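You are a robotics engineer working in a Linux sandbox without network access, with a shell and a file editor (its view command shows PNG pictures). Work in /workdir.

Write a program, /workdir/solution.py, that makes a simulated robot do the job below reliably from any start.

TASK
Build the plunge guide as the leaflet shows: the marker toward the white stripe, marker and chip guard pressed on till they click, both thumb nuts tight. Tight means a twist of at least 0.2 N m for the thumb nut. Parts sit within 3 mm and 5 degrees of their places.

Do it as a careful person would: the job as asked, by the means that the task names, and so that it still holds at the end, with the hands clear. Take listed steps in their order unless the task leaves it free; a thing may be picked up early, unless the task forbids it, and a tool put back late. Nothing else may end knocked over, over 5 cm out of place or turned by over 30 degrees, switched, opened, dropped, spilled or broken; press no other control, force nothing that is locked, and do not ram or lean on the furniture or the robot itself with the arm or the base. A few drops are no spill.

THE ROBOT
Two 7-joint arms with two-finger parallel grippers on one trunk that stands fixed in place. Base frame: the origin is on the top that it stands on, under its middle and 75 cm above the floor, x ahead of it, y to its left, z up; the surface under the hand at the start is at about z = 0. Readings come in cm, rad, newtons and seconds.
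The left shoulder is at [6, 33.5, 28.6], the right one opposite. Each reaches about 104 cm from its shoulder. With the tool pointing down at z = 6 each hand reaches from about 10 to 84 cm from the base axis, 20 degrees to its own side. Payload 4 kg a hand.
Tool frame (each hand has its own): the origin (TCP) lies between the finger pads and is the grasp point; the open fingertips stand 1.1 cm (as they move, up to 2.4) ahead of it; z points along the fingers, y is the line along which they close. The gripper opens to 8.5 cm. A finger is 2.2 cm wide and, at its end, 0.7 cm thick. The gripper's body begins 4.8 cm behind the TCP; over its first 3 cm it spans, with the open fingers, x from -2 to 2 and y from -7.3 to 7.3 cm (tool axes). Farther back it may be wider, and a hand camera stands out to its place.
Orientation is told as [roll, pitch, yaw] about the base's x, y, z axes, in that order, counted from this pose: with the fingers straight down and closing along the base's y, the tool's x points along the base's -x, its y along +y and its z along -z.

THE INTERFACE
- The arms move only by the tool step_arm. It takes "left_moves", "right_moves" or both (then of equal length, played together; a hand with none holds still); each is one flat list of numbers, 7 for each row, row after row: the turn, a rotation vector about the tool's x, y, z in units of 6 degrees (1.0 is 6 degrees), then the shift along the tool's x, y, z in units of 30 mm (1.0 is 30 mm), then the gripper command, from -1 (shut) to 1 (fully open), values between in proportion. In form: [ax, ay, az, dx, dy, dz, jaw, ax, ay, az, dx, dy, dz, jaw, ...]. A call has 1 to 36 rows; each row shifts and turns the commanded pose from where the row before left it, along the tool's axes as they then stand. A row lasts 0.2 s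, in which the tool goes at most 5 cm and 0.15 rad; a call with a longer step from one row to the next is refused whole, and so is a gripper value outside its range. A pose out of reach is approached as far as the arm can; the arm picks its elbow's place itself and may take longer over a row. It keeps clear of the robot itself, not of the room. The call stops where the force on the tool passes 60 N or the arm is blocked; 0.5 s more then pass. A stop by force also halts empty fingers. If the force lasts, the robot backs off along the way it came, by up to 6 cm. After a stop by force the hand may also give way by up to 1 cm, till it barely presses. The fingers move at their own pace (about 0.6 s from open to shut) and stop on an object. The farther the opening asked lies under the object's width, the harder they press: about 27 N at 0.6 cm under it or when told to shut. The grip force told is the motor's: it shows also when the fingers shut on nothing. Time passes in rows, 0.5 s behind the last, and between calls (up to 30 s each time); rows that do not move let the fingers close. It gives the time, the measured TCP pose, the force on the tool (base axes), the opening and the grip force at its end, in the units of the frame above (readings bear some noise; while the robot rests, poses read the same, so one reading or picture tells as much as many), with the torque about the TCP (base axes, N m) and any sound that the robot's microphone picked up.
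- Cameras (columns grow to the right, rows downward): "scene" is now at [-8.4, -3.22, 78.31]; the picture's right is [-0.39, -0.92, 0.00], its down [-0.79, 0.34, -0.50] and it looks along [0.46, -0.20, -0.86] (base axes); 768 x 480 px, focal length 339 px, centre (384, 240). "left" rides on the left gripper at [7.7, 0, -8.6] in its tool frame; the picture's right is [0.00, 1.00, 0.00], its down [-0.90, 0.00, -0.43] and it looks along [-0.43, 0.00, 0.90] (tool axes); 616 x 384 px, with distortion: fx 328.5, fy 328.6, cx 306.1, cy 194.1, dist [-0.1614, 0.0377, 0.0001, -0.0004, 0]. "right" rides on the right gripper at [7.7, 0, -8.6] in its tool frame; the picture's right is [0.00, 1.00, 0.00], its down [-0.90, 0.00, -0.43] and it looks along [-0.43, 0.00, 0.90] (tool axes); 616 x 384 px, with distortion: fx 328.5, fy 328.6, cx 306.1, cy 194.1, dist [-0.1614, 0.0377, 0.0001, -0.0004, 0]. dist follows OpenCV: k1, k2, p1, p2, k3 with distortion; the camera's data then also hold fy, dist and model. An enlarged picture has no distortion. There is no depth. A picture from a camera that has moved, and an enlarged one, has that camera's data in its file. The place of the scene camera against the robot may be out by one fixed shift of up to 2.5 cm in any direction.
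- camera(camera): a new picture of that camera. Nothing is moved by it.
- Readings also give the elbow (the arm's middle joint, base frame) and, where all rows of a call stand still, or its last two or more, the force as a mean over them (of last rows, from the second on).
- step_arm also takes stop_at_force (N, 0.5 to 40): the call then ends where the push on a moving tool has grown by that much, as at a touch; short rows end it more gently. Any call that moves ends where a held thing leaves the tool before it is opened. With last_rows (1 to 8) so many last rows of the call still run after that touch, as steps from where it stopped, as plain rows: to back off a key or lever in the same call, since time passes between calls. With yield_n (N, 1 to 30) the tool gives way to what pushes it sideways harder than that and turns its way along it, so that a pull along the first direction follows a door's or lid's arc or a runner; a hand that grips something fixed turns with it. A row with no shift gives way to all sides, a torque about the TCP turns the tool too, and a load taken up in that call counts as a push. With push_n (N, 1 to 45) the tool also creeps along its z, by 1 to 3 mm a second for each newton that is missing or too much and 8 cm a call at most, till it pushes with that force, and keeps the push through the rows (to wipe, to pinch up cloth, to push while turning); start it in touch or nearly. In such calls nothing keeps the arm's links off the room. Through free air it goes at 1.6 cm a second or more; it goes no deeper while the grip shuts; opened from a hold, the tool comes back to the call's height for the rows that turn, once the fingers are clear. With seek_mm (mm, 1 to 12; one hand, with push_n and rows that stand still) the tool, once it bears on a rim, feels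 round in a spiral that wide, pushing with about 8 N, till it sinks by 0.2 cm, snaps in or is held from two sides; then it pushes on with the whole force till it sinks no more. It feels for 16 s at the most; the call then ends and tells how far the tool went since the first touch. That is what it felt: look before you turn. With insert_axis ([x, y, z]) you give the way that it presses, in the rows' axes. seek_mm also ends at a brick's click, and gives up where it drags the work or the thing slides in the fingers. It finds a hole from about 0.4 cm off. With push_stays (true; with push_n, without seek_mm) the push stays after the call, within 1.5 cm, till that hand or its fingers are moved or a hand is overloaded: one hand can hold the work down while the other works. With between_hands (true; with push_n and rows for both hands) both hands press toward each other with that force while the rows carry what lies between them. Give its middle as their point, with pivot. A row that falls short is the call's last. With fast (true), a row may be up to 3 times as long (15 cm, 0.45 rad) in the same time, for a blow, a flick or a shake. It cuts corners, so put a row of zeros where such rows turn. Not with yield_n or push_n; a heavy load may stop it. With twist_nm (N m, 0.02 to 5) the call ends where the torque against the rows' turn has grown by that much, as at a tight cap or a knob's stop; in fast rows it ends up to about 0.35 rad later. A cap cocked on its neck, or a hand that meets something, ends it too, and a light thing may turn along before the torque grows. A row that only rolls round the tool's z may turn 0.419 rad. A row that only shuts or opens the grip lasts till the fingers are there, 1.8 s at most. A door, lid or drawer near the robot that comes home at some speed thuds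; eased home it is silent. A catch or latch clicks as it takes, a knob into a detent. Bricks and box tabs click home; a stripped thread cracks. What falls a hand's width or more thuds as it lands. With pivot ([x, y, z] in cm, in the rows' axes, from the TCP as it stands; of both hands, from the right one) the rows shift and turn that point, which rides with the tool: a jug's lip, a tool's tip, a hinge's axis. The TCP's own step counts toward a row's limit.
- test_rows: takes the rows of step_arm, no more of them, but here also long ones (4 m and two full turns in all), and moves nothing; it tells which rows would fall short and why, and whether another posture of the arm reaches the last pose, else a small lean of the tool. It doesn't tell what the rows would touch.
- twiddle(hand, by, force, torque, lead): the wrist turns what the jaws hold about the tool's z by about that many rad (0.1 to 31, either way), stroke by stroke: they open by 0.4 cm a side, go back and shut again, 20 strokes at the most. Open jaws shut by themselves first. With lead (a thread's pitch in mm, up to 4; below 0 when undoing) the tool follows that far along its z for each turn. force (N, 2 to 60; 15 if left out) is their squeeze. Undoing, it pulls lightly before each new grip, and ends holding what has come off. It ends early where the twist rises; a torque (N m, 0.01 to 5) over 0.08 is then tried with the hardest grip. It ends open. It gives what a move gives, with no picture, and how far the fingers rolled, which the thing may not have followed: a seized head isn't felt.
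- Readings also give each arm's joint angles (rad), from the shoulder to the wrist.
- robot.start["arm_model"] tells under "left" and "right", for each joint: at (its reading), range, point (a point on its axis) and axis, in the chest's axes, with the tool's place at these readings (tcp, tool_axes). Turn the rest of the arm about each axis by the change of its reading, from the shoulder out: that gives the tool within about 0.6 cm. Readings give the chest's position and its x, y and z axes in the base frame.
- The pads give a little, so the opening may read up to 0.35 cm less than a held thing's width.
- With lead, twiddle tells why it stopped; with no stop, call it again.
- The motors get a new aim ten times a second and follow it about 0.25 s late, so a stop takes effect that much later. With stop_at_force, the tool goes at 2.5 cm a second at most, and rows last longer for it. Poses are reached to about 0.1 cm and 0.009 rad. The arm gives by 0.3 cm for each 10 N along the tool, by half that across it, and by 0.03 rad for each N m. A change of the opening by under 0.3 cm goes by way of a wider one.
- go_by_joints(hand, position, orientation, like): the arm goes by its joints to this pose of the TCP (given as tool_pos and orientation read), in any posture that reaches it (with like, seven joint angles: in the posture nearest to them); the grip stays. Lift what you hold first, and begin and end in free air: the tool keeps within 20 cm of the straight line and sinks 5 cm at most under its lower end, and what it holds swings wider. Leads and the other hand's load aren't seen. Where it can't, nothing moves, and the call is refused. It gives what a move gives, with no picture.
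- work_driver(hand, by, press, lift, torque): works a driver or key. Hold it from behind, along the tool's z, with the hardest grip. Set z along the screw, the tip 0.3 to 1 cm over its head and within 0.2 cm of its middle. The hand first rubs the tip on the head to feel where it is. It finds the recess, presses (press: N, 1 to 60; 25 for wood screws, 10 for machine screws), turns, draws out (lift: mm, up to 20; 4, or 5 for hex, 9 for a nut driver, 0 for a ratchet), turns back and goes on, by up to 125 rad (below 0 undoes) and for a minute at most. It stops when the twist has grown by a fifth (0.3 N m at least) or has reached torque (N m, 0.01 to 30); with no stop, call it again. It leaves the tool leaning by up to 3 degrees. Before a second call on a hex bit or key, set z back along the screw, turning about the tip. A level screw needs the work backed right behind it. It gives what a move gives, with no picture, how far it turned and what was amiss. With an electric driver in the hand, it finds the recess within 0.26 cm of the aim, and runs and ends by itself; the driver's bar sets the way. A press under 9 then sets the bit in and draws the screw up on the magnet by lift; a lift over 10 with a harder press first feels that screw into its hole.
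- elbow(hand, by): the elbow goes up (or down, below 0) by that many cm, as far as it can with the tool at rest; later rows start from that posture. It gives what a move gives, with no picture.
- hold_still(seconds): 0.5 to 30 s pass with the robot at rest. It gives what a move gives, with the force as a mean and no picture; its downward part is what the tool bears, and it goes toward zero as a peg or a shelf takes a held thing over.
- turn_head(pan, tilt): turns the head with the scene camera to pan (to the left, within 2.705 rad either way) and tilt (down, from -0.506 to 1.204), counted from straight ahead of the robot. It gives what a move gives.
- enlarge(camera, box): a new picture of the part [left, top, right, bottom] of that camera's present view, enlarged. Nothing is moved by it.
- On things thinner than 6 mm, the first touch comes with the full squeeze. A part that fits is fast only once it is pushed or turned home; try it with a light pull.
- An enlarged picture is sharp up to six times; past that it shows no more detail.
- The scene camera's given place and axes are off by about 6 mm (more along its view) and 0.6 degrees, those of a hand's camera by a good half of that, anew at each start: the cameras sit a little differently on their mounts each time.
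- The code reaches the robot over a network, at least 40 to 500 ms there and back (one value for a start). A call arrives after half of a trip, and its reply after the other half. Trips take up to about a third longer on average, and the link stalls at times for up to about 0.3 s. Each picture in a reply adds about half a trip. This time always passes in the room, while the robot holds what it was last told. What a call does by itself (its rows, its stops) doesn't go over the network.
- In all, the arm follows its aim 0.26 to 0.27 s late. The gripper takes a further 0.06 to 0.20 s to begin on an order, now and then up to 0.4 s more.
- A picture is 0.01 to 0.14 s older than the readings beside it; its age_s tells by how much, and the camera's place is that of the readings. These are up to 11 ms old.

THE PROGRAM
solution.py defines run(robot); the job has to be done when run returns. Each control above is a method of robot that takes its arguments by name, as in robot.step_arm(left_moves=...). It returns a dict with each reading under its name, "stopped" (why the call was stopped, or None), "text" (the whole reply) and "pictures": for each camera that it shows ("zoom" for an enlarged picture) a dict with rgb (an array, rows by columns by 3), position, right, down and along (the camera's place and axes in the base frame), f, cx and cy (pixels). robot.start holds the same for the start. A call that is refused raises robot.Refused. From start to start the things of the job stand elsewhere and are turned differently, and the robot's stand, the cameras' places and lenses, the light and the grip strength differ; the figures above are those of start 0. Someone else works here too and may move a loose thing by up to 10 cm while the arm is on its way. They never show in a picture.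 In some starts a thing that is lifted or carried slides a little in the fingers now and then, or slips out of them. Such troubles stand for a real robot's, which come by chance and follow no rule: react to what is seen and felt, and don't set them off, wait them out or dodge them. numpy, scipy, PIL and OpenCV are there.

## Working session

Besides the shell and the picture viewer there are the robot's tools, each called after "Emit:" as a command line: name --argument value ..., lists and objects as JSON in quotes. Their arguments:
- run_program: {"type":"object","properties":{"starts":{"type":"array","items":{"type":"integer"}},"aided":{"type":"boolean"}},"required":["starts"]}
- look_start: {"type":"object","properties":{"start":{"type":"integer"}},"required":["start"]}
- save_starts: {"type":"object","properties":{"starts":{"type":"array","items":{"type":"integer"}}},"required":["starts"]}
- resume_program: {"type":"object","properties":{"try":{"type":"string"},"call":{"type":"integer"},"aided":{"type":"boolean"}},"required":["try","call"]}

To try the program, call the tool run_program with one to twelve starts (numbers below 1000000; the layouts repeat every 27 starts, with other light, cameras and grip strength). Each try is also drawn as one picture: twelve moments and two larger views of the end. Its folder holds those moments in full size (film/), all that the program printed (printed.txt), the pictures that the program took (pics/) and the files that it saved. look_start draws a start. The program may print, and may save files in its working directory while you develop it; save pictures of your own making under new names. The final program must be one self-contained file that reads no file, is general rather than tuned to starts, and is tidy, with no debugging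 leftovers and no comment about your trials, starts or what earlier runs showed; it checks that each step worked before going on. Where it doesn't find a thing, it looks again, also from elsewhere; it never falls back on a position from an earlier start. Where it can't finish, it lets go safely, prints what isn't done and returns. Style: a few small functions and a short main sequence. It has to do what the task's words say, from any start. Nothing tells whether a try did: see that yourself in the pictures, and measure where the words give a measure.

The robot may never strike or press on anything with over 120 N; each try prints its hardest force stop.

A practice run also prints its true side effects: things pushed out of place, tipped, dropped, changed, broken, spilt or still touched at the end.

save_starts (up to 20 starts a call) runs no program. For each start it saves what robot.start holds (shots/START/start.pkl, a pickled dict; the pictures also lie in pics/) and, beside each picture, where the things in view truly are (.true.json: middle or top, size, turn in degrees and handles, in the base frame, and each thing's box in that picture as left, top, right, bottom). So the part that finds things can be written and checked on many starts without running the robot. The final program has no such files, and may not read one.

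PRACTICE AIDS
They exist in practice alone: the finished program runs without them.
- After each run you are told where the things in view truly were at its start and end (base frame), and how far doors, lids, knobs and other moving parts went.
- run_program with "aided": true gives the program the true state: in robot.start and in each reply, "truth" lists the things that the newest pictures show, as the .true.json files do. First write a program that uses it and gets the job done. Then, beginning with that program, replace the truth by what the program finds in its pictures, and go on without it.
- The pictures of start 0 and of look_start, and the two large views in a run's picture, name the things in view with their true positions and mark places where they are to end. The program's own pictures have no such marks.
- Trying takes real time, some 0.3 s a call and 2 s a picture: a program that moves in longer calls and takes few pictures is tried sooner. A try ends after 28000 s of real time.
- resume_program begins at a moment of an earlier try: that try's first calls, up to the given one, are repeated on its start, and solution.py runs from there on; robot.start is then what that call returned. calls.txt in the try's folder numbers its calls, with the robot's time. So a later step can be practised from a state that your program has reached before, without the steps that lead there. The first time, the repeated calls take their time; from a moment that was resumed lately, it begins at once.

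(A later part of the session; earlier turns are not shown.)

```bash
cd /workdir; cat src/h_steps.py
```

```text
# ---------------------------------------------------------------- handling a part

def pinch(hand):
    """The frame of the place where the pads press."""
    return hand.at @ pose(z=tip_reach(hand.width) - 0.9)


def see_load(hand, picture, guess):
    """Fits the load, which the fingers leave free to slide and to tip in one plane."""
    part = hand.load
    return fit(picture, part.kind.edges, guess, pinch(hand), (0.2, 0.05, 0.2, 0.005, 0.05, 0.005), part.solids(guess))


def take(bench, hand, part, hold):
    frame, width = best_take(bench, hand, part, hold, part.at)[1], breadth(part.kind, hold)
    slant = slant_at(part, frame)
    hand.open(width + TAKING)
    bench.go(hand, raised(frame @ hold, 8, slant))
    try:
        if not bench.confirm(hand, part, frame):
            return
        frame, hand.slant = part.at, slant
        hand.move(raised(frame @ hold, corners(part.solids())[:, 2].max() + 4 - (frame @ hold)[2, 3], slant))
        if not hand.feel(frame @ hold, 6, step=0.5):
            raise Trouble(f"the fingers met something by the {part.name}")
        hand.move(frame @ hold)
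        hand.open(0)
        if abs(hand.width - width) > 0.4:
            raise Trouble(f"the fingers missed the {part.name}")
        picture = hand.look_at(part.solids(), 1.0)
        part.at, share = locate(picture, part, [frame], 0.5, bench.solids(part))
        if share < FAIR:
            raise Trouble(f"the {part.name} isn't well in the fingers")
    except Trouble:
        part.lose()
        raise
    hand.load, hand.held, hand.grip, hand.origin = part, inv(hand.at) @ part.at, hand.width, part.at
    hand.seen = inv(picture.camera) @ see_load(hand, picture, part.at)[0]


def review_hold(hand):
    """Sees whether the load has slid or tipped in the fingers since the grasp."""
    part, picture = hand.load, hand.look_at(hand.load.solids(), 1.0)
    before = picture.camera @ hand.seen
    slides = np.array([pose(x, 0, z, pitch=pitch) for x in np.linspace(-0.5, 0.5, 11)
                       for z in np.linspace(-0.5, 0.9, 15) for pitch in np.linspace(-0.2, 0.2, 11)])
    slid = align(picture, part.kind.edges, before, about(pinch(hand), slides) @ before, 0.05, part.solids())[0]
    same, slid = see_load(hand, picture, before), see_load(hand, picture, slid)
    frame, share = slid if slid[1] > same[1] + 0.05 else same
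    shifts = picture.pixels(apply(frame, part.kind.body)) - picture.pixels(apply(before, part.kind.body))
    if share > FAIR and norm(shifts, axis=1).max() > 0.06 * picture.scale(frame[:3, 3]):
        hand.held, hand.seen = hand.held @ inv(before) @ frame, inv(picture.camera) @ frame
        part.at = hand.at @ hand.held


def carry(hand, frame, height, force, step=0.25):
    """Moves the load slowly to a height over a pose; tells whether it got there without meeting this force."""
    return hand.feel(raised(frame, height) @ inv(hand.held), force, step)


def line_up(hand, seat, heights):
    """Eases the load through some heights over its way in, till it stands straight over that."""
    for step, height in enumerate((*heights, *[0.3] * 5)):
        off = (hand.load.at - seat)[:2, 3]
        if step >= len(heights) and norm(off) < 0.06:
            break
        carry(hand, pose(*0.4 * off) @ seat, hand.load.entry + height, 6, step=0.5)


def let_go(hand):
    hand.open(hand.width + LEAVING)
    hand.rise()
    if hand.at[2, 3] < 21:
        hand.move(raised(hand.at, 22 - hand.at[2, 3]))


def set_down(bench, hand, spot):
    part = hand.load
    hand.rise()
    spot = best_take(bench, hand, part, inv(hand.held), spot)[1]
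    bench.go(hand, raised(spot, 8, slant_at(part, spot)) @ inv(hand.held))
    review_hold(hand)
    if carry(hand, spot, 0.6, 4, step=0.5):
        carry(hand, spot, -0.8, 4, step=0.15)
    part.at, hand.slant = spot, slant_at(part, spot)
    let_go(hand)


def bring(bench, hand):
    """Brings the load to just over its way in. Gives its place and how high over that it is to be let go."""
    part = hand.load
    hand.rise()
    _, seat, drop = best_put(bench, hand, part, inv(hand.held))
    above, within = raised(seat, part.entry + 3) @ inv(hand.held), inv(bench.base.at) @ seat
    bench.face(hand, bench.base, raised(above, max(26 - above[2, 3], 0)))
    bench.confirm(hand, bench.base, bench.base.at, 0.4)
    seat = bench.base.at @ within
    bench.go(hand, raised(seat, part.entry + 3) @ inv(hand.held))
    review_hold(hand)
    line_up(hand, seat, (1.4, 0.9, 0.5))
    return seat, drop


def sink(hand, seat, drop):
    """Lowers the load; tells whether it got down to a height over its place."""
    part = hand.load
    stages = [(part.entry - 3, 10, 0.25), (drop + 0.6, 10, 0.5)] * (part.entry > 4)
    for stage in (*stages, (drop - 0.2, 10 if stages else 6, 0.2)):
        if not carry(hand, seat, *stage):
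            break
    return (part.at - seat)[2, 3] < drop + 0.4


def lower(hand, seat, drop):
    """Lowers the load to its place; if it catches, lines it up anew, and then feels for the way in."""
    if sink(hand, seat, drop):
        return True
    if (hand.load.at - seat)[2, 3] > hand.load.entry - 1:
        line_up(hand, seat, (0.6,))
    if not sink(hand, seat, drop):
        hand.press(12, seek_mm=3)
    return (hand.load.at - seat)[2, 3] < drop + 0.4


def click_on(hand, seat, drop):
    hand.clicked = False
    carry(hand, seat, drop - 0.2, 10, step=0.2)
    for force in (8, 14, 20):
        if not hand.clicked:
            hand.press(force)
    return hand.clicked


def screw_on(hand, seat, drop):
    carry(hand, seat, drop + 0.3, 3, step=0.15)
    hand.press(5)
    hand.press(5, roll=np.clip(JOINT_LIMITS[6] - 0.2 - hand.joints[6], 0, 1.6))
    hand.load = None
    for _ in range(6):
        reply = hand.read(hand.robot.twiddle(hand=hand.side, by=31, lead=1.25, torque=0.3))
        if reply["stopped"]:
            break
    return "torque asked for" in (reply["stopped"] or "")


FASTENING = {"chip guard": click_on, "marker": click_on, "thumb nut": screw_on}


def put(bench, hand):
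    part = hand.load
    for attempt in range(3):
        if attempt == 0 and bench.seated(part):
            seat, drop = pose(*bench.seat(part)[:3, 3], yaw_of(part.at)), 0
        else:
            seat, drop = bring(bench, hand)
        part.fast = FASTENING.get(part.name, lower)(hand, seat, drop)
        if part.fast:
            part.at = seat
            return let_go(hand)
        if not hand.load:
            part.lose()
            break
    raise Trouble(f"the {part.name} doesn't go home")


def inspect(bench, hand, part):
    """Looks whether a part sits in its place; from then on it counts as a piece of the base."""
    seat = part.at = bench.seat(part)
    for turn in (0, 0.8, -1.6):
        bench.face(hand, part, about(seat, pose(yaw=turn)) @ hand.at)
        frame, share = fit(hand.look_at(part.solids()), KINDS[part.name].edges, seat, seat, (0.1, 0.1, 0.3, 0, 0, 0),
                           bench.solids(), 0.3)
        if share > FAIR and apart(frame, seat) < 0.45:
            bench.base.kind.solids = bench.base.kind.solids + part.solids(pose(*part.seat))
            part.at, part.done = None, True
            return
    part.lose()
    raise Trouble(f"the {part.name} isn't seen in its place")


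def advance(bench, part):
    """Takes a part to its place, or a step nearer to that."""
    if part.at is None:
        raise Trouble(f"the {part.name} wasn't found")
    if bench.seated(part) and (part.fast or part.name not in FASTENING):
        return inspect(bench, min(bench.hands, key=lambda hand: apart(hand.at, part.at)), part)
    way = plan(bench, part)
    part.tried.append(way.hand)
    bench.park(bench.other(way.hand))
    take(bench, way.hand, part, way.hold)
    if not way.hand.load:
        return
    if way.spot is not None:
        return set_down(bench, way.hand, way.spot)
    put(bench, way.hand)
    inspect(bench, way.hand, part)


def release(bench):
    """Puts back what a hand still holds, and takes the hands up."""
    for hand in bench.hands:
        for _ in range(2):
            with suppress(Trouble):
                if hand.load:
                    set_down(bench, hand, hand.origin)
        with suppress(Trouble):
            if hand.load:
                hand.feel(raised(hand.at, -hand.at[2, 3]), 4, step=0.5)
                hand.load.lose()
            if hand.load or hand.at[2, 3] < 24:
                let_go(hand)


def make_room(bench):
    """Sets the base down in the open if it stands too near the robot."""
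    for _ in range(4):
        if not cramped(bench.base.at):
            break
        with suppress(Trouble):
            way = plan(bench, bench.base)
            bench.park(bench.other(way.hand))
            take(bench, way.hand, bench.base, way.hold)
            set_down(bench, way.hand, way.spot)
        release(bench)
        bench.find_parts()


def install(bench, part):
    for _ in range(14):
        try:
            advance(bench, part)
        except Trouble as trouble:
            print(f"trouble: {trouble}")
            release(bench)
            bench.find_parts()
        if part.done:
            return
    raise Trouble(f"the {part.name} can't be fitted")


def run(robot):
    bench = Bench(robot)
    try:
        bench.survey()
        make_room(bench)
        for part in bench.parts:
            install(bench, part)
    except (Trouble, robot.Refused) as trouble:
        release(bench)
        print(f"{trouble}; not done:", ", ".join(part.name for part in bench.parts if not part.done))
    for hand in bench.hands:
        with suppress(Trouble):
            bench.park(hand)
```

```bash
cd /workdir; cat src/f_bench.py; cat mk.sh dev/wrap.py dev/quick.py dev/drop.py
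```

```text
# ---------------------------------------------------------------- finding things

SURE, FAIR = 0.75, 0.6      # shares of a model's edges that a picture must show
VIEWS = ((9, 22), (3, 33), (14, 17), (-2, 20), (12, 36))


class Bench:
    """The two hands and all that is known of the things on the table."""

    def __init__(self, robot):
        self.hands = [Hand(robot, "left", 1), Hand(robot, "right", -1)]
        self.base, self.leaflet, self.stand, self.rest = Part("base"), Part("leaflet"), Part("stand"), Part("rest")
        self.parts, self.middle = parts_in_order(), None
        self.spindle = next(part for part in self.parts if part.name == "spindle")

    def solids(self, *but):
        things = [self.base, self.leaflet, self.stand, self.rest, *self.parts]
        return MAST + FEET + [solid for thing in things if thing.at is not None and thing not in but
                              for solid in thing.solids()]

    def seat(self, part):
        return self.base.at @ pose(*part.seat)

    def seated(self, part):
        return upright(part.at) and norm((part.at - self.seat(part))[:3, 3] / (0.5, 0.5, 1.3)) < 1

    def other(self, hand):
        return self.hands[hand is self.hands[0]]

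    def obstacles(self, hand, *but, parked=False):
        other = self.other(hand)
        posture = joints_for(other.sign, self.parking(other)) if parked else other.joints
        return TABLE + self.solids(hand.load, *but) + arm_solids(other.sign, posture, 5 * parked)

    def go(self, hand, goal):
        hand.travel(goal, self.obstacles(hand))

    def parking(self, hand):
        """High up at the hand's own side, but not far past the things on the table."""
        aside = 33 if self.middle is None else np.clip(hand.sign * self.middle[1] + 40, 33, 50)
        return pose(40, hand.sign * aside, 50, np.pi) @ DOWN

    def park(self, hand):
        if apart(hand.at, self.parking(hand)) > 2:
            self.go(hand, self.parking(hand))

    def face(self, hand, thing, near):
        """Takes a hand to a pose close to another, from which its camera sees much of a thing."""
        solids, balls, edges = self.obstacles(hand), hand.balls(), thing.kind.edges[::2]

        def cost(view):
            hiding = self.solids(hand.load) + (hand.load.solids(view @ hand.held) if hand.load else [])
            seen = len(hand.imagine(view).shown(edges, thing.at, hiding)) / len(edges)
            return strain(hand.sign, [view], balls, solids) + 0.04 * apart(view, near) - 5 * seen

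        shifts = pose(yaw=yaw_of(near)) @ poses((-16, -8, 0, 8, 16), (-9, 0, 9))
        self.go(hand, min((pose(*shift[:3, 3]) @ near for shift in shifts), key=cost))

    def examine(self, hand, thing, guess, span=0.6):
        """Fits a thing that stands near a guess in an enlarged picture."""
        return locate(hand.look_at(thing.solids(guess), span + 0.3), thing, [guess], span, self.solids(thing))

    def examine_fallen(self, hand, thing, guess):
        """Fits a thing that lies near a guess, whichever way up."""
        floor = PLATE * ((guess - thing.kind.grounded(guess))[2, 3] > PLATE - 0.3)
        place = pose(*level(guess, thing.kind.height / 2)[:2, 3], floor, yaw_of(guess))
        guesses = np.vstack([place @ headings(thing.kind, rest, 1.2) for rest in thing.rests])
        return locate(hand.look_at(thing.solids(guess), 1.8), thing, guesses, 1.0, self.solids(thing))

    def confirm(self, hand, thing, guess, span=0.6):
        """Makes a thing's place exact; tells whether it lies the way that was thought."""
        frame, share = self.examine(hand, thing, guess, span)
        if len(thing.rests) > 1:
            found, better = self.examine_fallen(hand, thing, guess)
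            if better > max(share + 0.05, FAIR):
                thing.at = found
                return False
        if share < FAIR:
            thing.mirages.append(guess)
            raise Trouble(f"the {thing.name} isn't where it was")
        thing.at = frame
        return True

    def hints(self, thing):
        """Where a thing may well be."""
        if thing is self.base:
            return [] if thing.at is None else [thing.at]
        stand = [raised(self.stand.at, thing.kind.lies)] if thing is self.spindle and self.stand.at is not None else []
        return stand + ([self.seat(thing)] if thing.dropped else [])

    def search(self, thing, pictures, areas):
        """Looks for a thing in wide pictures of hands that still stand where they took them."""
        for guess, picture in product(self.hints(thing), pictures):
            frame, share = self.examine(picture.hand, thing, guess)
            if share > SURE:
                thing.at = frame
                return True
        others, best, tried = self.solids(thing), FAIR, []
        found = sorted(((score, frame, picture.hand) for picture, rest, area in product(pictures, thing.rests, areas)
                        for score, frame in candidates(picture, thing.kind, rest, area, others)),
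                       key=lambda candidate: -candidate[0])
        for score, guess, hand in found:
            if best > SURE or len(tried) == 6:
                break
            if len(thing.rests) > 1:
                if any(hand is by and apart(level(guess, thing.kind.height / 2), at) < 1 for by, at in tried):
                    continue
                frame, share = self.examine_fallen(hand, thing, guess)
            else:
                frame, share = self.examine(hand, thing, guess)
            tried.append((hand, level(guess, thing.kind.height / 2)))
            share -= 0.12 * sum(apart(frame, mirage) < 1.5 for mirage in thing.mirages)
            if share > best and distances(apply(frame, thing.kind.body), others).min() > -0.1:
                thing.at, best = frame, share
        return best > FAIR

    def overlook(self, middle):
        """Takes both hands to one place after another, and yields their wide pictures."""
        for ahead, aside in VIEWS:
            goals = [pose(max(middle[0] + ahead, 24), middle[1] + hand.sign * aside, 42, np.pi, 0.2) @ DOWN
                     for hand in self.hands]
            pictures = []
            for hand, goal in sorted(zip(self.hands, goals), key=lambda pair: pair[0].sign * (pair[0].at - pair[1])[1, 3]):
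                with suppress(Trouble):
                    self.go(hand, goal)
                    pictures.append(hand.look())
            yield pictures

    def find_base(self):
        for pictures in self.overlook((22, 0)):
            if self.search(self.base, pictures, [(pose(20), (45, 45))]):
                self.base.at = pose(*self.base.at[:2, 3], yaw=yaw_of(self.base.at))
                return pictures
        raise Trouble("the base wasn't found")

    def find_leaflet(self, pictures):
        x, y = self.base.at[:2, 3]
        frames = poses(np.arange(x + 12, x + 45, 0.8), np.arange(y - 26, y + 26, 0.8), np.radians(np.arange(-124, -55, 3)))
        for stride, blur, keep in ((5, 3.0, 1500), (1, 2.0, 1)):
            scores = sum(picture.agreement(self.leaflet.kind.edges[::stride], frames, blur) for picture in pictures)
            frames = frames[np.argsort(scores)[-keep:]]
        self.leaflet.at = frames[0]

    def find_parts(self):
        """Makes sure of the base, and looks for every part whose place isn't known."""
        if self.base.at is None:
            self.find_base()
        if self.spindle.at is None and not self.spindle.done:
            self.stand.at = None
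        wanted = [self.stand] + sorted((part for part in self.parts if not part.done),
                                       key=lambda part: (part.kind.colour == "grey", -part.kind.width))
        for pictures in self.overlook(self.middle):
            if not self.search(self.base, pictures, [(self.base.at, (14, 14))]):
                continue
            table, plate = (pose(*self.middle), (52, 52)), (raised(self.base.at, PLATE), (8.5, 5.5))
            for part in wanted:
                if part.at is None:
                    self.search(part, pictures, [table] + [plate] * part.dropped)
                if part.name == "bridge" and part.at is not None and self.rest.at is None:
                    self.rest.at = raised(part.at, -part.kind.lies)
            if all(part.at is not None for part in wanted):
                return
        for part in wanted[1:]:
            if part.at is None:
                part.lose()

    def circle_base(self, hand):
        """Pictures of the base from above, with the wrist turned three ways."""
        self.park(self.other(hand))
        balls, solids = hand.balls(), self.obstacles(hand)
        views = [(tilt, self.base.at @ pose(z=9, yaw=yaw) @ DOWN @ pose(pitch=tilt) @ pose(z=-21))
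                 for tilt in (0, 0.25, -0.25, 0.5, -0.5) for yaw in np.arange(18) * np.pi / 9]
        views = [(strain(hand.sign, [view], balls, solids) + abs(tilt), view) for tilt, view in views]
        views = [(cost, joints_for(hand.sign, view)[6], view) for cost, view in views if cost < np.inf]
        for wrist in (-1.5, 0, 1.5) if views else ():
            with suppress(Trouble):
                self.go(hand, min(views, key=lambda view: view[0] + (view[1] - wrist) ** 2)[2])
                yield hand.look_at(self.base.solids(), 1.5)

    def calibrate(self, hand):
        """Finds how a hand's camera sits on its mount: so that all its views put the base in one place."""
        points = self.base.kind.edges[::9, :3]

        def misses(values):
            truly = apply(self.base.at @ pose(*values[6:8], yaw=values[8]), points)
            off = [apply(given @ pose(*values[:6]) @ local, points) - truly for given, local in seen]
            return np.r_[np.ravel(off) / 0.05, values[:3] / 0.4, values[3:6] / 0.006]

        for _ in range(3):
            pictures = list(self.circle_base(hand))
            for span in (1.2, 0.6):
                fits = [(*locate(picture, self.base, [self.base.at], span, self.solids(self.base)), picture) for picture in pictures]
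                least = max([SURE] + [share - 0.15 for _, share, _ in fits])
                seen = [(picture.given, inv(picture.camera) @ frame) for frame, share, picture in fits if share > least]
                if seen:
                    values = least_squares(misses, np.zeros(9)).x
                    hand.mount, self.base.at = pose(*values[:6]), self.base.at @ pose(*values[6:8], yaw=values[8])
            if len(seen) >= 2 and np.abs(misses(values)).max() < 6:
                hand.calibrated = True
                return self.park(hand)
            self.find_base()
        raise Trouble(f"the {hand.side} camera didn't get to see the base well")

    def survey(self):
        for hand in self.hands:
            hand.move(raised(hand.at, max(44 - hand.at[2, 3], 0)))
        for hand in sorted(self.hands, key=lambda hand: -abs(hand.at[1, 3])):
            self.park(hand)
        self.find_leaflet(self.find_base())
        self.middle = self.base.at[:2, 3]
        for hand in self.hands:
            self.calibrate(hand)
        self.find_parts()
#!/bin/sh
cd /workdir
python3 - "$@" <<'P'
import glob,sys
t='\n\n\n'.join(open(f).read().strip('\n') for f in sorted(glob.glob('src/*.py')))+'\n'
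for a in sys.argv[1:]: t+=open(f'dev/{a}.py').read()
compile(t,'solution.py','exec'); open('solution.py','w').write(t); print(t.count('\n'),'lines')
P


# ======== development wrapper
import pickle, time, traceback, sys
_log = open('log.txt', 'w'); _D = dict(pics=[], fits=[], calls=[]); _truth = {}; _t0 = time.time(); _now = [0, 0]
np.set_printoptions(precision=3, suppress=True, linewidth=200)
def note(*a): print(f'[{_now[0]} {_now[1]:.0f}s]', *a, file=_log, flush=True)
_NM = {'plunge guide base':'base','green spring':'spring','guide carriage':'carriage','flanged bearing':'bearing','drill spindle':'spindle','guide bridge':'bridge','tracking marker':'marker','spindle stand':'stand'}
class _Robot:
    def __init__(s, r): s.r = r; s.start = r.start; s.Refused = r.Refused
    def __getattr__(s, name):
        def call(**kw):
            _now[0] += 1
            try: r = getattr(s.r, name)(**kw)
            except s.Refused as e: note('REFUSED', name, e); _now[0] -= 1; raise
            _now[1] = r.get('time_s', _now[1])
            if r.get('pictures'): _truth['now'] = r.get('truth')
            _D['calls'].append((name, {k: (len(v) // 7 if k.endswith('moves') else v) for k, v in kw.items()}, {k: v for k, v in r.items() if k != 'pictures'}))
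            odd = [l for l in r['text'].split('\n') if not l.startswith(('left_', 'right_', 'time_s', 'chest', 'head pan', 'left joints', 'right joints', 'truth'))]
            if name not in ('camera', 'enlarge') and (r.get('stopped') or odd): note('  >', name, ' | '.join(odd).replace('the force on the tool changed by as much as was asked', 'F')[:400])
            return r
        return call
_init = Picture.__init__
def _pinit(s, data, hand):
    _init(s, data, hand); s.n = len(_D['pics']); s.truth = _truth.get('now')
    _D['pics'].append(dict(pic={**data, 'rgb': cv2.imencode('.png', data['rgb'])[1]}, side=hand.side, at=hand.at, width=hand.width, mount=hand.mount, truth=s.truth, call=_now[0]))
Picture.__init__ = _pinit
_fit = fit
def fit(picture, edges, guess, pivot, spread, solids, *a, **k):
    pictures = [picture]; T, share = _fit(picture, edges, guess, pivot, spread, solids, *a, **k)
    name = next((n for n, kind in KINDS.items() if np.array_equal(kind.edges, edges[:len(kind.edges)])), '?'); err = ''
    c = [t for t in pictures[0].truth or [] if _NM.get(t['name'], t['name']) == name]
    if c:
        mid = apply(T, np.array((0, -1.6 * (name == 'carriage'), {"spring": 2.75}.get(name, KINDS[name].height / 2))))
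        t = min(c, key=lambda t: norm(t['centre'] - mid)); err = f"true-off {(mid - t['centre']).round(2)} tilt {t['tilt']}"
        if KINDS[name].turns: err += f" yaw {(np.degrees(yaw_of(T)) - t['yaw'] + 180) % 360 - 180:.1f}"
    d = inv(guess) @ T
    note(f"  fit#{len(_D['fits'])} {name} {pictures[0].hand.side[0]} {share:.2f} at {T[:3,3].round(2)} p{np.degrees(np.arccos(np.clip(T[2,2],-1,1))):.0f} d {d[:3,3].round(2)} {np.degrees(turn_between(guess,T)).round(1)}", err)
    _D['fits'].append(dict(name=name, pics=[p.n for p in pictures], mount=pictures[0].hand.mount, guess=guess, pivot=pivot, edges=edges, spread=spread, solids=solids, a=a, k=k, T=T, share=share))
    return T, share
def _traced(owner, name, show=lambda *a, r=None: ''):
    f = owner[name] if isinstance(owner, dict) else getattr(owner, name)
    def g(*a, **k):
        label = ' '.join([name] + [x.name if isinstance(x, Part) else x.side for x in a if isinstance(x, (Part, Hand))])
        t = time.process_time()
        try: r = f(*a, **k)
        except Trouble as e: note(label, 'TROUBLE', e); raise
        note(label, 'done', show(*a, r=r), f'cpu {time.process_time()-t:.1f}'); return r
    owner.__setitem__(name, g) if isinstance(owner, dict) else setattr(owner, name, g)
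_traced(Bench, 'calibrate', lambda b, h, r: (h.mount[:3, 3].round(2), turn_between(pose(), h.mount).round(4)))
_traced(Bench, 'find_parts')
for _n in ('take', 'put', 'set_down', 'inspect'): _traced(globals(), _n, lambda b, h, *a, r: f'w {h.width} q {h.joints.round(1)}')
for _n in ('lower', 'click_on', 'screw_on'): _traced(globals(), _n, lambda h, seat, *a, r: f'{r} off {(h.at @ h.held - seat)[:3, 3].round(2)} {a}')
_traced(Hand, 'press', lambda h, f, *a, r: f'{f} z {h.at[2, 3]:.2f}')
_traced(globals(), 'plan', lambda *a, r: f'{r.hand.side} {np.degrees(np.arccos(-r.hold[2, 2])):.0f} cost {r.cost:.1f} via {r.spot if r.spot is None else r.spot[:3, 3]}')
FASTENING.update({k: globals()[v.__name__] for k, v in FASTENING.items()})
_review = review_hold
def review_hold(h):
    old = h.held; _review(h)
    if h.held is not old: note('SLID', (inv(old) @ h.held)[:3, 3].round(2), np.degrees(turn_between(old, h.held)).round(1))
_release = release
def release(b): note('RELEASE', sys.exc_info()[1]); _release(b)
_run = run
def run(robot):
    try: _run(_Robot(robot))
    except Exception: note(traceback.format_exc()); print(traceback.format_exc()[-300:])
    finally: note('END real', round(time.time() - _t0), 'cpu', round(time.process_time())); pickle.dump(_D, open('log.pkl', 'wb'))


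class _Quick:
    def __init__(s, r): s.r = r
    def __getattr__(s, n): return getattr(s.r, n)
    def twiddle(s, **k): return {**s.r.twiddle(**{**k, 'by': 4}), 'stopped': 'torque asked for'}
_screw = FASTENING["thumb nut"]
def _short(hand, seat, drop):
    part, r = hand.load, hand.robot; hand.robot = _Quick(r)
    try: ok = _screw(hand, seat, drop)
    finally: hand.robot = r
    part.seat = (*part.seat[:2], SHOULDER + 1.2 + 0.65)
    return ok
FASTENING["thumb nut"] = _short


# practice only: lets each part fall once, to exercise the recovery
_dropped = set(); _bring = bring
def bring(bench, hand):
    part = hand.load; rng = np.random.default_rng([bench.parts.index(part), int(bench.hands[0].view.given[0, 3] * 1e3)])
    if part not in _dropped and rng.random() < _P.get(part.name, 0.3):
        _dropped.add(part); hand.rise()
        seat = best_put(bench, hand, part, inv(hand.held))[1]; f = rng.uniform(*_F)
        goal = pose(*(f * (seat - part.at))[:2, 3], rng.uniform(0, 10)) @ hand.at @ pose(pitch=rng.uniform(-0.6, 0.6))
        for lift in (0, 6, 12):
            if strain(hand.sign, [raised(goal, lift)], hand.balls(), bench.obstacles(hand)) < 3: bench.go(hand, raised(goal, lift)); break
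        note('DROP', part.name, part.at[:3, 3].round(1)); hand.jaw = 1.0; hand.play([[0] * 6]); hand.width = 0.0
        try: hand.check_load()
        finally: hand.width = 8.5
    _dropped.add(part)
    return _bring(bench, hand)
_P = {"thumb nut": 0.5, "marker": 0.5, "spindle": 0.4, "bridge": 0.3, "carriage": 0.15, "drill bush": 0.2, "chip guard": 0.2, "spring": 0.12}; _F = (0.3, 1.0)
```

```bash
cd /workdir; cat src/c_sight.py; python3 dev/story.py 020 21 26 | cut -c1-220 | head -90
```

```text
# ---------------------------------------------------------------- pictures

# Colours as log red/green and log green/blue, against the table's.
COLOURS = {"green": (-0.56, 0.31), "red": (0.6, 0.04), "brass": (0.22, 0.85), "orange": (0.41, 0.72),
           "wood": (0.26, 0.26), "slate": (-0.11, -0.16)}


def sample(image, pixels, way=cv2.INTER_LINEAR):
    values = [cv2.remap(image, some[None], None, way)[0] for some in pieces(pixels.reshape(-1, 2).astype(np.float32), 30000)]
    return np.concatenate(values).reshape(pixels.shape[:-1] + image.shape[2:])


class Picture:
    """A picture from a hand's camera, with its edges worked out."""

    def __init__(self, data, hand):
        self.hand, self.rgb = hand, data["rgb"].astype(np.float32)
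        self.given = pose(*data["position"])
        self.given[:3, :3] = Rotation.from_matrix(np.transpose([data["right"], data["down"], data["along"]])).as_matrix()
        self.focal, self.centre = np.array([data["f"], data.get("fy", data["f"])]), np.array([data["cx"], data["cy"]])
        self.lens, self.size = data.get("dist", (0, 0)), np.array(self.rgb.shape[1::-1])
        self.fingers = moved(hand.at, finger_solids(hand.width))
        shade = cv2.GaussianBlur(np.sqrt(self.rgb + 4), (0, 0), 0.7)
        dx, dy = (cv2.Sobel(shade, -1, *order, scale=1 / 8) for order in ((1, 0), (0, 1)))
        self.slope = np.dstack([dx * dx - dy * dy, 2 * dx * dy, dx * dx + dy * dy]).reshape(*dx.shape, 3).sum(-1)

    @property
    def camera(self):
        return self.given @ self.hand.mount

    def lens_pixels(self, local):
        flat = local[..., :2] / np.maximum(local[..., 2:], 0.1)
        r2 = np.minimum((flat ** 2).sum(-1, keepdims=True), 2.0)
        return flat * (1 + self.lens[0] * r2 + self.lens[1] * r2 ** 2) * self.focal + self.centre

    def pixels(self, points):
        return self.lens_pixels(apply(inv(self.camera), points))

    def scale(self, point):
        """Pixels to the cm at a point."""
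        return self.focal[0] / max(apply(inv(self.camera), point)[2], 1)

    def trace(self, edges, frames):
        """For an edge model at one pose or many: its pixels, their normals, and its points as the camera has them."""
        local = (inv(self.camera) @ frames).astype(np.float32 if frames.ndim > 2 else float)
        edges = edges.astype(local.dtype)
        places = apply(local, edges[:, :3])
        side = unit(np.cross(edges[:, 3:6] @ local[..., :3, :3].swapaxes(-1, -2), places))
        places = places + side * edges[:, 6:]
        return self.lens_pixels(places), unit(side[..., :2]), places

    def shows(self, points, solids):
        """Which points are in the picture, and not behind a solid or a finger."""
        rays = self.camera[:3, 3] - points
        far, rays = norm(rays, axis=1, keepdims=True), unit(rays)
        gone, free = np.full((len(points), 1), 0.3), np.ones(len(points), bool)
        for _ in range(26):
            room = distances(points + rays * gone, solids + self.fingers).min(0)
            free &= room > -0.04
            gone = np.minimum(gone + np.maximum(room, 0.25)[:, None], far)
        return free & (np.abs(self.pixels(points) - self.size / 2) < self.size / 2 - 3).all(-1)

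    def shown(self, edges, frame, solids):
        return edges[self.shows(apply(self.camera, self.trace(edges, frame)[2]), solids)]

    def agreement(self, edges, frames, blur, soft=0.0):
        """How well the picture's edges run along a model's, at each of many poses. Soft ones can be discounted."""
        ways = self.slope[..., :2] / (self.slope[..., 2:] + 0.08)
        ways = cv2.GaussianBlur(ways, (0, 0), blur) - soft * cv2.GaussianBlur(ways, (0, 0), 2.5 * blur)
        scores = []
        for some in pieces(frames, 500):
            pixels, normals, _ = self.trace(edges, some)
            scores.append((sample(ways, pixels) * doubled(normals)).sum(-1).mean(-1))
        return np.concatenate(scores)

    def nearest_edges(self, edges, frame, reach):
        """For each point of a model the edge within reach across it, its normal, and how clear it is."""
        pixels, normals, _ = self.trace(edges, frame)
        across = np.arange(-np.ceil(reach) - 4, np.ceil(reach) + 4.1, 0.5)
        slope = sample(self.slope, pixels[:, None] + normals[:, None] * across[:, None], cv2.INTER_CUBIC)
        strength = np.sqrt(np.maximum((slope[..., :2] * doubled(normals)[:, None]).sum(-1), 0))
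        before, here, after = strength[:, :-2], strength[:, 1:-1], strength[:, 2:]
        sharp = np.maximum(here - 1.3 * cv2.erode(here, np.ones((1, 17))) - 0.06, 0) * (here >= before) * (here >= after)
        peaks = np.sqrt(sharp) * np.exp(-(across[1:-1] / reach) ** 2)
        best = np.arange(len(edges)), peaks.argmax(1)
        between = 0.25 * (before - after) / np.minimum(before - 2 * here + after, -1e-6)
        offsets = (across[1:-1] + np.clip(between, -0.5, 0.5))[best]
        return pixels + normals * offsets[:, None], normals, np.minimum(sharp[best] / 0.15, 1)

    def cue(self, colour, solids):
        """How far each pixel of a wide picture, beside the solids, has a colour. Grey is detail without colour."""
        level = np.log(cv2.GaussianBlur(self.rgb, (0, 0), 0.7) + 8)
        tint = -np.diff(level - np.median(level[40:240, 100:-100], axis=(0, 1)))
        if colour == "grey":
            detail = cv2.blur(np.sqrt(self.slope[..., 2]), (7, 7))
            cue = np.clip(detail / 0.4 - 0.5, 0, 1) * np.clip(2 - norm(tint, axis=-1) / 0.16, 0, 1)
        else:
            x, y = np.divide(COLOURS[colour], np.square(COLOURS[colour]).sum())
            cue = np.clip(2.5 * (tint @ (x, y) - 2 * np.abs(tint @ (-y, x))) - 0.3, 0, 1).astype(np.float32)
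        for solid in solids + self.fingers:
            local = apply(inv(self.camera), corners([solid]))
            if local[:, 2].min() > 1:
                cv2.fillConvexPoly(cue, cv2.convexHull(self.lens_pixels(local).astype(np.int32)), 0)
        return cue


def doubled(normals):
    x, y = normals[..., 0], normals[..., 1]
    return np.stack([x * x - y * y, 2 * x * y], -1)


def fit(picture, edges, guess, pivot, spread, solids, reach=0.2):
    """Moves a model from a guess onto a picture's edges; gives its pose and the share of its edges that was met.

    The spread tells how far x, y, z, yaw, pitch and roll may be out in the frame of the pivot.
    """
    seen, scale = picture.shown(edges, guess, solids), picture.scale(apply(guess, edges[:, :3].mean(0)))
    if len(seen) < 9:
        return guess, 0.0

    def placed(values):
        return about(pivot, pose(*values * spread)) @ guess

    def misses(values):
        return ((picture.trace(seen, placed(values))[0] - found) * normals).sum(1) / scale

    values, blur = np.zeros(6), np.hypot(0.018, 0.4 / scale)
    for reach in np.geomspace(reach, 0.05, 5):
        found, normals, clear = picture.nearest_edges(seen, placed(values), max(reach * scale, 1.5))
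        for _ in range(3):
            miss = misses(values)
            slopes = np.array([misses(values + step) - miss for step in np.eye(6) * 1e-3]) / 1e-3
            weighted = slopes * clear / (blur ** 2 + (miss * 0.05 / reach) ** 2) * 20 / len(miss)
            values -= np.linalg.solve(weighted @ slopes.T + np.eye(6), weighted @ miss + values)
    return placed(values), np.sum(clear * (np.abs(misses(values)) < 2.2 * blur)) / max(len(seen), min(0.3 * len(edges), 40))


def align(picture, edges, guess, frames, blur, solids):
    """Of many poses round a guess, the one at which a model's edges best run along the picture's, and how well."""
    seen = picture.shown(edges, guess, solids)
    if len(seen) < 8:
        return guess, 0.0
    scores = picture.agreement(seen, frames, blur * picture.scale(guess[:3, 3]), 0.8)
    return frames[scores.argmax()], scores.max() * min(len(seen) / (0.3 * len(edges)), 1)


def locate(picture, thing, guesses, span, solids):
    """Fits a thing that lies within a span of one of the guesses. A camera that isn't calibrated may misjudge its height too."""
    kind, shifts, rough = thing.kind, np.linspace(-span, span, 17), not picture.hand.calibrated

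    def nearby(guess):
        yaws = np.unique(np.linspace(-0.6, 0.6, 11) * kind.swivel(guess))
        frames = about(level(guess, kind.height / 2), poses(shifts, shifts, yaws)) @ guess
        if rough:
            ray = unit((picture.camera - guess)[:3, 3])
            frames = np.vstack([pose(*ray * depth) @ frames for depth in np.linspace(-1.2, 1.2, 5)])
        return align(picture, kind.edges, guess, frames, span / 12, solids + thing.solids(guess))

    def fitted(guess):
        spread = (0.4, 0.4, 0, 0.4 * kind.swivel(guess), kind.leans, kind.leans)
        return fit(picture, kind.edges, guess, level(guess, kind.height / 2),
                   (0.5, 0.5, 0.5, 0.03, 0.01, 0.01) if rough else spread, solids + thing.solids(guess))

    likely = sorted(map(nearby, guesses), key=lambda found: -found[1])[:4]
    return max((fitted(guess) for guess, _ in likely), key=lambda found: found[1])


def headings(kind, rest, step):
    """A resting pose, turned all the way round in steps that shift the part's ends by so much."""
    swivel = kind.swivel(rest)
    return poses([0], [0], np.arange(0, 2 * np.pi / max(len(kind.turns), 1), step * swivel) if swivel else [0]) @ rest


def candidates(picture, kind, rest, area, solids):
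    """The likeliest poses of a kind of part in a wide picture, with their scores. The area is a frame and its half sizes."""
    floor, halves = area
    step = 0.6 if kind.turns else 0.25
    cue = picture.cue(kind.colour, [(at, size) for at, size in solids if at[2, 3] > floor[2, 3]])
    places = floor @ poses(*(np.arange(-half, half, step) for half in halves))
    near = cv2.blur(cue, (15, 15)) if kind.turns else cv2.dilate(cue, None, iterations=6)
    places = places[sample(near, picture.pixels(places[:, :3, 3] + (0, 0, apply(rest, kind.body)[:, 2].mean()))) > 0.3]
    if not len(places):
        return []
    frames = (places[:, None] @ headings(kind, rest, 0.5)).reshape(-1, 4, 4)
    colour = np.concatenate([sample(cue, picture.pixels(apply(some, kind.body))).mean(1) for some in pieces(frames, 9000)])
    likely = np.argsort(colour)[-6000:]
    frames, found = frames[likely], []
    scores = np.sqrt(colour[likely]) * (colour[likely] > 0.25) * picture.agreement(kind.edges[::2], frames, step * 3)
    while len(found) < 3 and scores.max() > 0.1:
        best = frames[scores.argmax()]
        if distances(apply(best, kind.body), solids).min() > -0.3:
            found.append((scores.max(), best))
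        scores[(norm(frames[:, :2, 3] - best[:2, 3], axis=1) < 1.5) & (frames[:, :2, 1] @ best[:2, 1] > 0)] = 0
    return found
== 020_start21
   162 RELEASE the fingers met something by the carriage
      found #65 carriage 0.86 [12.98 0.11 0. ] p0 true-off [-0.09 -0.09 0. ] tilt 0 yaw -0.1
   173 plan carriage done left 40 cost 9.3 via [16. 42.359 0. ]
   179 RELEASE the fingers met something by the carriage
      found #70 carriage 0.82 [12.98 0.18 0. ] p0 true-off [-0.09 -0.03 0. ] tilt 0 yaw 0.0
   190 plan carriage done right 10 cost 10.7 via [16. 42.359 0. ]
   197 RELEASE the fingers met something by the carriage
      found #75 carriage 0.84 [13.03 0.19 0. ] p0 true-off [-0.04 -0. 0. ] tilt 0 yaw -0.3
   208 plan carriage done left 40 cost 11.3 via [16. 42.359 0. ]
   214 RELEASE the fingers met something by the carriage
      found #80 carriage 0.80 [13.02 0.19 0. ] p0 true-off [-0.05 -0. 0. ] tilt 0 yaw -0.3
   225 plan carriage done right 10 cost 12.8 via [16. 42.359 0. ]
   232 RELEASE the fingers met something by the carriage
      found #85 carriage 0.87 [13.02 0.16 0. ] p0 true-off [-0.05 -0.03 0. ] tilt 0 yaw 0.6
   243 plan carriage done left 40 cost 13.3 via [16. 42.359 0. ]
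   249 RELEASE the fingers met something by the carriage
      found #90 carriage 0.83 [13.04 0.18 0. ] p0 true-off [-0.03 -0.01 0. ] tilt 0 yaw 0.6
   260 plan carriage done right 10 cost 14.9 via [16. 42.359 0. ]
   267 RELEASE the fingers met something by the carriage
      found #95 carriage 0.81 [13.03 0.2 0. ] p0 true-off [-0.05 0.01 0. ] tilt 0 yaw 0.5
   278 plan carriage done left 40 cost 15.4 via [16. 42.359 0. ]
   284 RELEASE the fingers met something by the carriage
      found #100 carriage 0.82 [13.06 0.15 0. ] p0 true-off [-0.02 -0.04 0. ] tilt 0 yaw 0.4
   295 plan carriage done right 20 cost 17.0 via [16. 42.359 0. ]
   302 RELEASE the fingers met something by the carriage
      found #105 carriage 0.82 [13.04 0.17 0. ] p0 true-off [-0.04 -0.02 0. ] tilt 0 yaw 0.5
   313 plan carriage done left 40 cost 17.3 via [16. 42.359 0. ]
   319 RELEASE the fingers met something by the carriage
   330 plan carriage done right 10 cost 19.0 via [16. 42.359 0. ]
   337 RELEASE the fingers met something by the carriage
   348 plan carriage done left 40 cost 19.4 via [16. 42.359 0. ]
   354 RELEASE the fingers met something by the carriage
   365 plan carriage done right 10 cost 21.0 via [16. 42.359 0. ]
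   372 RELEASE the fingers met something by the carriage
   383 plan carriage done left 40 cost 21.3 via [16. 42.359 0. ]
   389 RELEASE the fingers met something by the carriage
      found #130 carriage 0.86 [13.02 0.22 0. ] p0 true-off [-0.05 0.02 0. ] tilt 0 yaw 0.6
   400 RELEASE the carriage can't be fitted
   402 END real 924
== 020_start26
   156 RELEASE the fingers met something by the carriage
      found #60 carriage 0.93 [12.1 1.86 0. ] p0 true-off [-0.2 0.05 0. ] tilt 0 yaw -0.5
   167 plan carriage done right 10 cost 7.1 via [38. 27.944 0. ]
   174 RELEASE the fingers met something by the carriage
      found #65 carriage 0.92 [12.1 1.79 0. ] p0 true-off [-0.2 -0.02 0. ] tilt 0 yaw -0.6
   185 plan carriage done left 0 cost 7.2 via [38. 27.944 0. ]
   192 RELEASE the fingers met something by the carriage
      found #70 carriage 0.95 [12.11 1.85 0. ] p0 true-off [-0.19 0.04 0. ] tilt 0 yaw -0.6
   203 plan carriage done right 10 cost 9.2 via [38. 27.944 0. ]
   218 SLID [0.02 0.01 0.02] [ 0. -0.3 0. ]
   223 plan carriage done right 0 cost 4.0 via None
   374 press left done 5 z 19.81
   375 press left done 5 z 19.78
   399 press left done 5 z 19.77
   400 press left done 5 z 19.74
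   406 END real 1124
```

```bash
cd /workdir; python3 dev/calls.py 020_start21 154 164 | cut -c1-250; echo; python3 dev/calls.py 020_start21 174 181 | cut -c1-250; echo; python3 dev/calls.py 020_start26 150 157 | cut -c1-250;  python3 dev/calls.py 020_start26 186 193 | cut -c1-250; python3 dev/calls.py 020_start26 204 214 | cut -c1-250; cat dev/calls.py; grep -n "^\[15[5-9]\|^\[16[0-2]" runs/020_start21/log.txt
```

```text
154 step_arm r {'right_moves': 1} 250.8 [24.65, 5.35, 21.95] [0.003, 0.004, -2.004] F [0.0, 0.5, -0.1] w 3.23 0.1 
155 step_arm r {'right_moves': 2} 252.1 [24.66, 5.35, 21.96] [0.003, 0.002, -2.004] F [-0.8, 0.3, 0.6] w 3.23 0.0 
156 enlarge
157 step_arm r {'right_moves': 1} 256.7 [24.66, 5.35, 21.97] [0.003, 0.002, -2.004] F [-0.2, 0.5, -0.2] w 5.19 0.0 
158 step_arm r {'right_moves': 1} 257.6 [24.66, 5.34, 23.71] [0.003, 0.002, -2.004] F [0.2, -0.1, -0.3] w 5.19 0.1 
159 step_arm r {'right_moves': 10} 260.1 [17.49, 5.89, 11.61] [0.0, -0.176, -1.379] F [0.5, -0.2, -0.5] w 5.19 0.0 
160 enlarge
161 step_arm r {'right_moves': 2} 261.4 [14.19, 5.77, 6.96] [0.0, -0.169, -1.372] F [0.5, 0.3, -0.2] w 5.19 0.0 
162 step_arm r {'right_moves': 8, 'stop_at_force': 6} 263.4 [13.0, 5.98, 5.16] [-0.002, -0.166, -1.372] F [0.6, -0.5, 2.2] w 5.23 0.2 stopped in row 7 (right hand): the force on the to
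163 step_arm r {'right_moves': 1} 264.6 [12.99, 5.98, 5.15] [-0.002, -0.166, -1.38] F [-1.2, 0.3, 0.5] w 6.12 0.0 
164 step_arm r {'right_moves': 7} 266.7 [18.63, 6.11, 13.19] [-0.002, -0.164, -1.38] F [0.4, -0.5, -1.1] w 6.12 0.1 

174 go_by_joints r {} 283.4 [39.98, -33.08, 50.04] [0.0, 0.003, 3.138] F [0.6, -0.3, 0.0] w 6.12 0.0 
175 step_arm l {'left_moves': 1} 284.4 [33.46, 32.38, 41.97] [0.0, 0.202, -3.142] F [0.2, 0.1, 0.1] w 5.21 0.1 
176 go_by_joints l {} 288.3 [19.06, -2.72, 11.66] [-0.002, -0.698, 1.761] F [-0.2, -0.6, 0.8] w 5.21 0.0 
177 enlarge
178 step_arm l {'left_moves': 2} 289.8 [16.03, -2.67, 7.0] [0.0, -0.703, 1.761] F [0.1, -0.4, 0.4] w 5.21 0.0 
179 step_arm l {'left_moves': 9, 'stop_at_force': 6} 291.9 [14.77, -2.54, 5.28] [0.002, -0.703, 1.761] F [0.2, -0.6, 0.8] w 5.21 0.0 stopped in row 7 (left hand): the force on the too
180 step_arm l {'left_moves': 1} 292.9 [14.74, -2.55, 5.28] [0.0, -0.702, 1.752] F [0.8, 0.0, -0.2] w 6.08 0.1 
181 step_arm l {'left_moves': 7} 294.9 [20.35, -2.5, 13.18] [0.0, -0.702, 1.752] F [-0.3, 0.3, 0.7] w 6.08 0.1 

150 go_by_joints r {} 270.8 [40.03, -33.05, 50.01] [-0.005, 0.002, -3.142] F [0.3, -0.1, 0.6] w 3.2 0.0 
151 step_arm l {'left_moves': 1} 272.2 [39.98, 47.99, 50.01] [0.0, 0.002, 3.14] F [0.0, 0.1, -0.2] w 5.23 0.1 
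152 go_by_joints l {} 277.1 [17.7, 6.44, 17.47] [0.002, -0.003, 1.587] F [0.0, 0.6, 0.0] w 5.23 0.1 
153 step_arm l {'left_moves': 2} 278.3 [17.57, 6.59, 11.36] [0.0, 0.003, 1.579] F [0.3, 0.2, -0.6] w 5.23 0.1 
154 enlarge
155 step_arm l {'left_moves': 2} 280.2 [14.8, 6.04, 7.12] [-0.002, -0.002, 1.579] F [-0.2, -0.1, -0.8] w 5.23 0.1 
156 step_arm l {'left_moves': 9, 'stop_at_force': 6} 282.5 [13.22, 5.89, 5.05] [0.002, 0.0, 1.58] F [-0.2, 0.4, -1.6] w 5.23 0.2 stopped in row 8 (left hand): the force on the too
157 step_arm l {'left_moves': 1} 283.7 [13.27, 5.8, 5.04] [0.0, 0.0, 1.58] F [0.3, 0.1, -0.4] w 6.13 0.0 
186 go_by_joints r {} 336.7 [40.03, -33.03, 50.02] [-0.003, 0.003, 3.138] F [-0.1, -0.2, 0.0] w 6.12 0.0 
187 step_arm l {'left_moves': 1} 338.1 [31.9, 29.93, 42.02] [-0.002, 0.195, 3.14] F [0.0, 0.1, 0.9] w 5.22 0.1 
188 go_by_joints l {} 341.6 [17.58, 6.65, 17.46] [0.002, -0.002, 1.576] F [-0.3, -0.3, 0.5] w 5.22 0.1 
189 step_arm l {'left_moves': 2} 342.8 [17.9, 6.65, 11.63] [0.002, -0.002, 1.578] F [-0.4, 1.1, 0.1] w 5.22 0.0 
190 enlarge
191 step_arm l {'left_moves': 2} 344.7 [14.71, 6.06, 6.97] [-0.002, 0.004, 1.578] F [-0.4, 0.0, 0.2] w 5.22 0.0 
192 step_arm l {'left_moves': 9, 'stop_at_force': 6} 346.9 [13.1, 6.03, 5.05] [0.0, 0.005, 1.579] F [1.0, 0.0, 2.0] w 5.22 0.0 stopped in row 7 (left hand): the force on the too
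193 step_arm l {'left_moves': 1} 348.1 [13.08, 6.04, 5.04] [0.0, 0.005, 1.579] F [0.4, 0.8, 0.3] w 6.12 0.0 
204 go_by_joints l {} 368.1 [40.02, 47.93, 49.98] [0.004, -0.002, -3.14] F [-0.4, 0.0, -0.3] w 6.12 0.0 
205 step_arm r {'right_moves': 1} 369.3 [31.87, -14.1, 41.99] [0.0, 0.201, 3.14] F [0.1, 0.9, 0.0] w 5.17 0.0 
206 go_by_joints r {} 373.6 [17.58, 7.93, 14.62] [-0.003, 0.169, -1.564] F [0.3, 1.0, 0.1] w 5.17 0.0 
207 step_arm r {'right_moves': 1} 374.6 [17.83, 8.08, 11.56] [0.005, 0.169, -1.564] F [-0.2, -0.3, 0.8] w 5.17 0.0 
208 enlarge
209 step_arm r {'right_moves': 2} 376.5 [14.41, 7.3, 6.87] [-0.001, 0.169, -1.564] F [-0.9, -0.4, -0.4] w 5.17 0.0 
210 step_arm r {'right_moves': 8, 'stop_at_force': 6} 378.9 [12.17, 7.11, 3.93] [-0.002, 0.171, -1.565] F [-0.5, 0.4, 0.0] w 5.17 0.1 
211 step_arm r {'right_moves': 1} 379.9 [12.28, 7.02, 3.69] [-0.003, 0.171, -1.557] F [0.0, -0.6, 0.4] w 5.17 0.1 
212 step_arm r {'right_moves': 1} 381.3 [12.28, 7.0, 3.68] [-0.003, 0.171, -1.557] F [1.0, -1.3, 3.0] w 4.0 32.4 
213 enlarge
214 step_arm r {'right_moves': 7} 384.2 [17.74, 7.79, 11.68] [-0.003, 0.176, -1.557] F [0.0, 0.1, -3.8] w 4.0 33.1 
import sys,pickle,numpy as np
# calls.py RUN_startN from to
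D=pickle.load(open(f'/workdir/runs/{sys.argv[1]}/log.pkl','rb'))
for i in range(int(sys.argv[2]),int(sys.argv[3])+1):
    name,kw,r=D['calls'][i-1]
    side='left' if 'left_moves' in kw or kw.get('hand')=='left' or kw.get('camera')=='left' else 'right'
    if name in('enlarge','camera'): print(i,name); continue
    print(i,name,side[0],{k:v for k,v in kw.items() if k not in('position','orientation','like','hand','insert_axis')},r.get('time_s'),r.get(side+'_tool_pos'),r.get(side+'_orientation'),'F',r.get(side+'_ft_force'),'w',r.get(side+'_grip_width'),r.get(side+'_gripper_force'),(r.get('stopped') or '')[:50])
87:[156 252s]   fit#60 spring r 0.98 at [24.67  5.31  1.88] p0 d [-0.04  0.02  0.08] [0. 0. 0.] true-off [0.07 0.11 0.03] tilt 0
88:[156 252s] inspect right spring done w 3.23 q [ 1.1  0.4  0.   1.7 -0.   1.1 -0. ] cpu 0.4
89:[156 252s] plan carriage done right 10 cost 8.7 via [16.    42.359  0.   ] cpu 3.1
90:[160 260s]   fit#61 carriage r 0.81 at [13.06  0.25  0.  ] p0 d [0.03 0.   0.  ] [0.  0.  0.3] true-off [-0.01  0.04  0.  ] tilt 0 yaw 0.1
91:[162 263s]   > step_arm stopped in row 7 (right hand): F; the commanded pose now lies on the row's line, as far along as the tool got
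92:[162 263s] take right carriage TROUBLE the fingers met something by the carriage
93:[162 263s] RELEASE the fingers met something by the carriage
```

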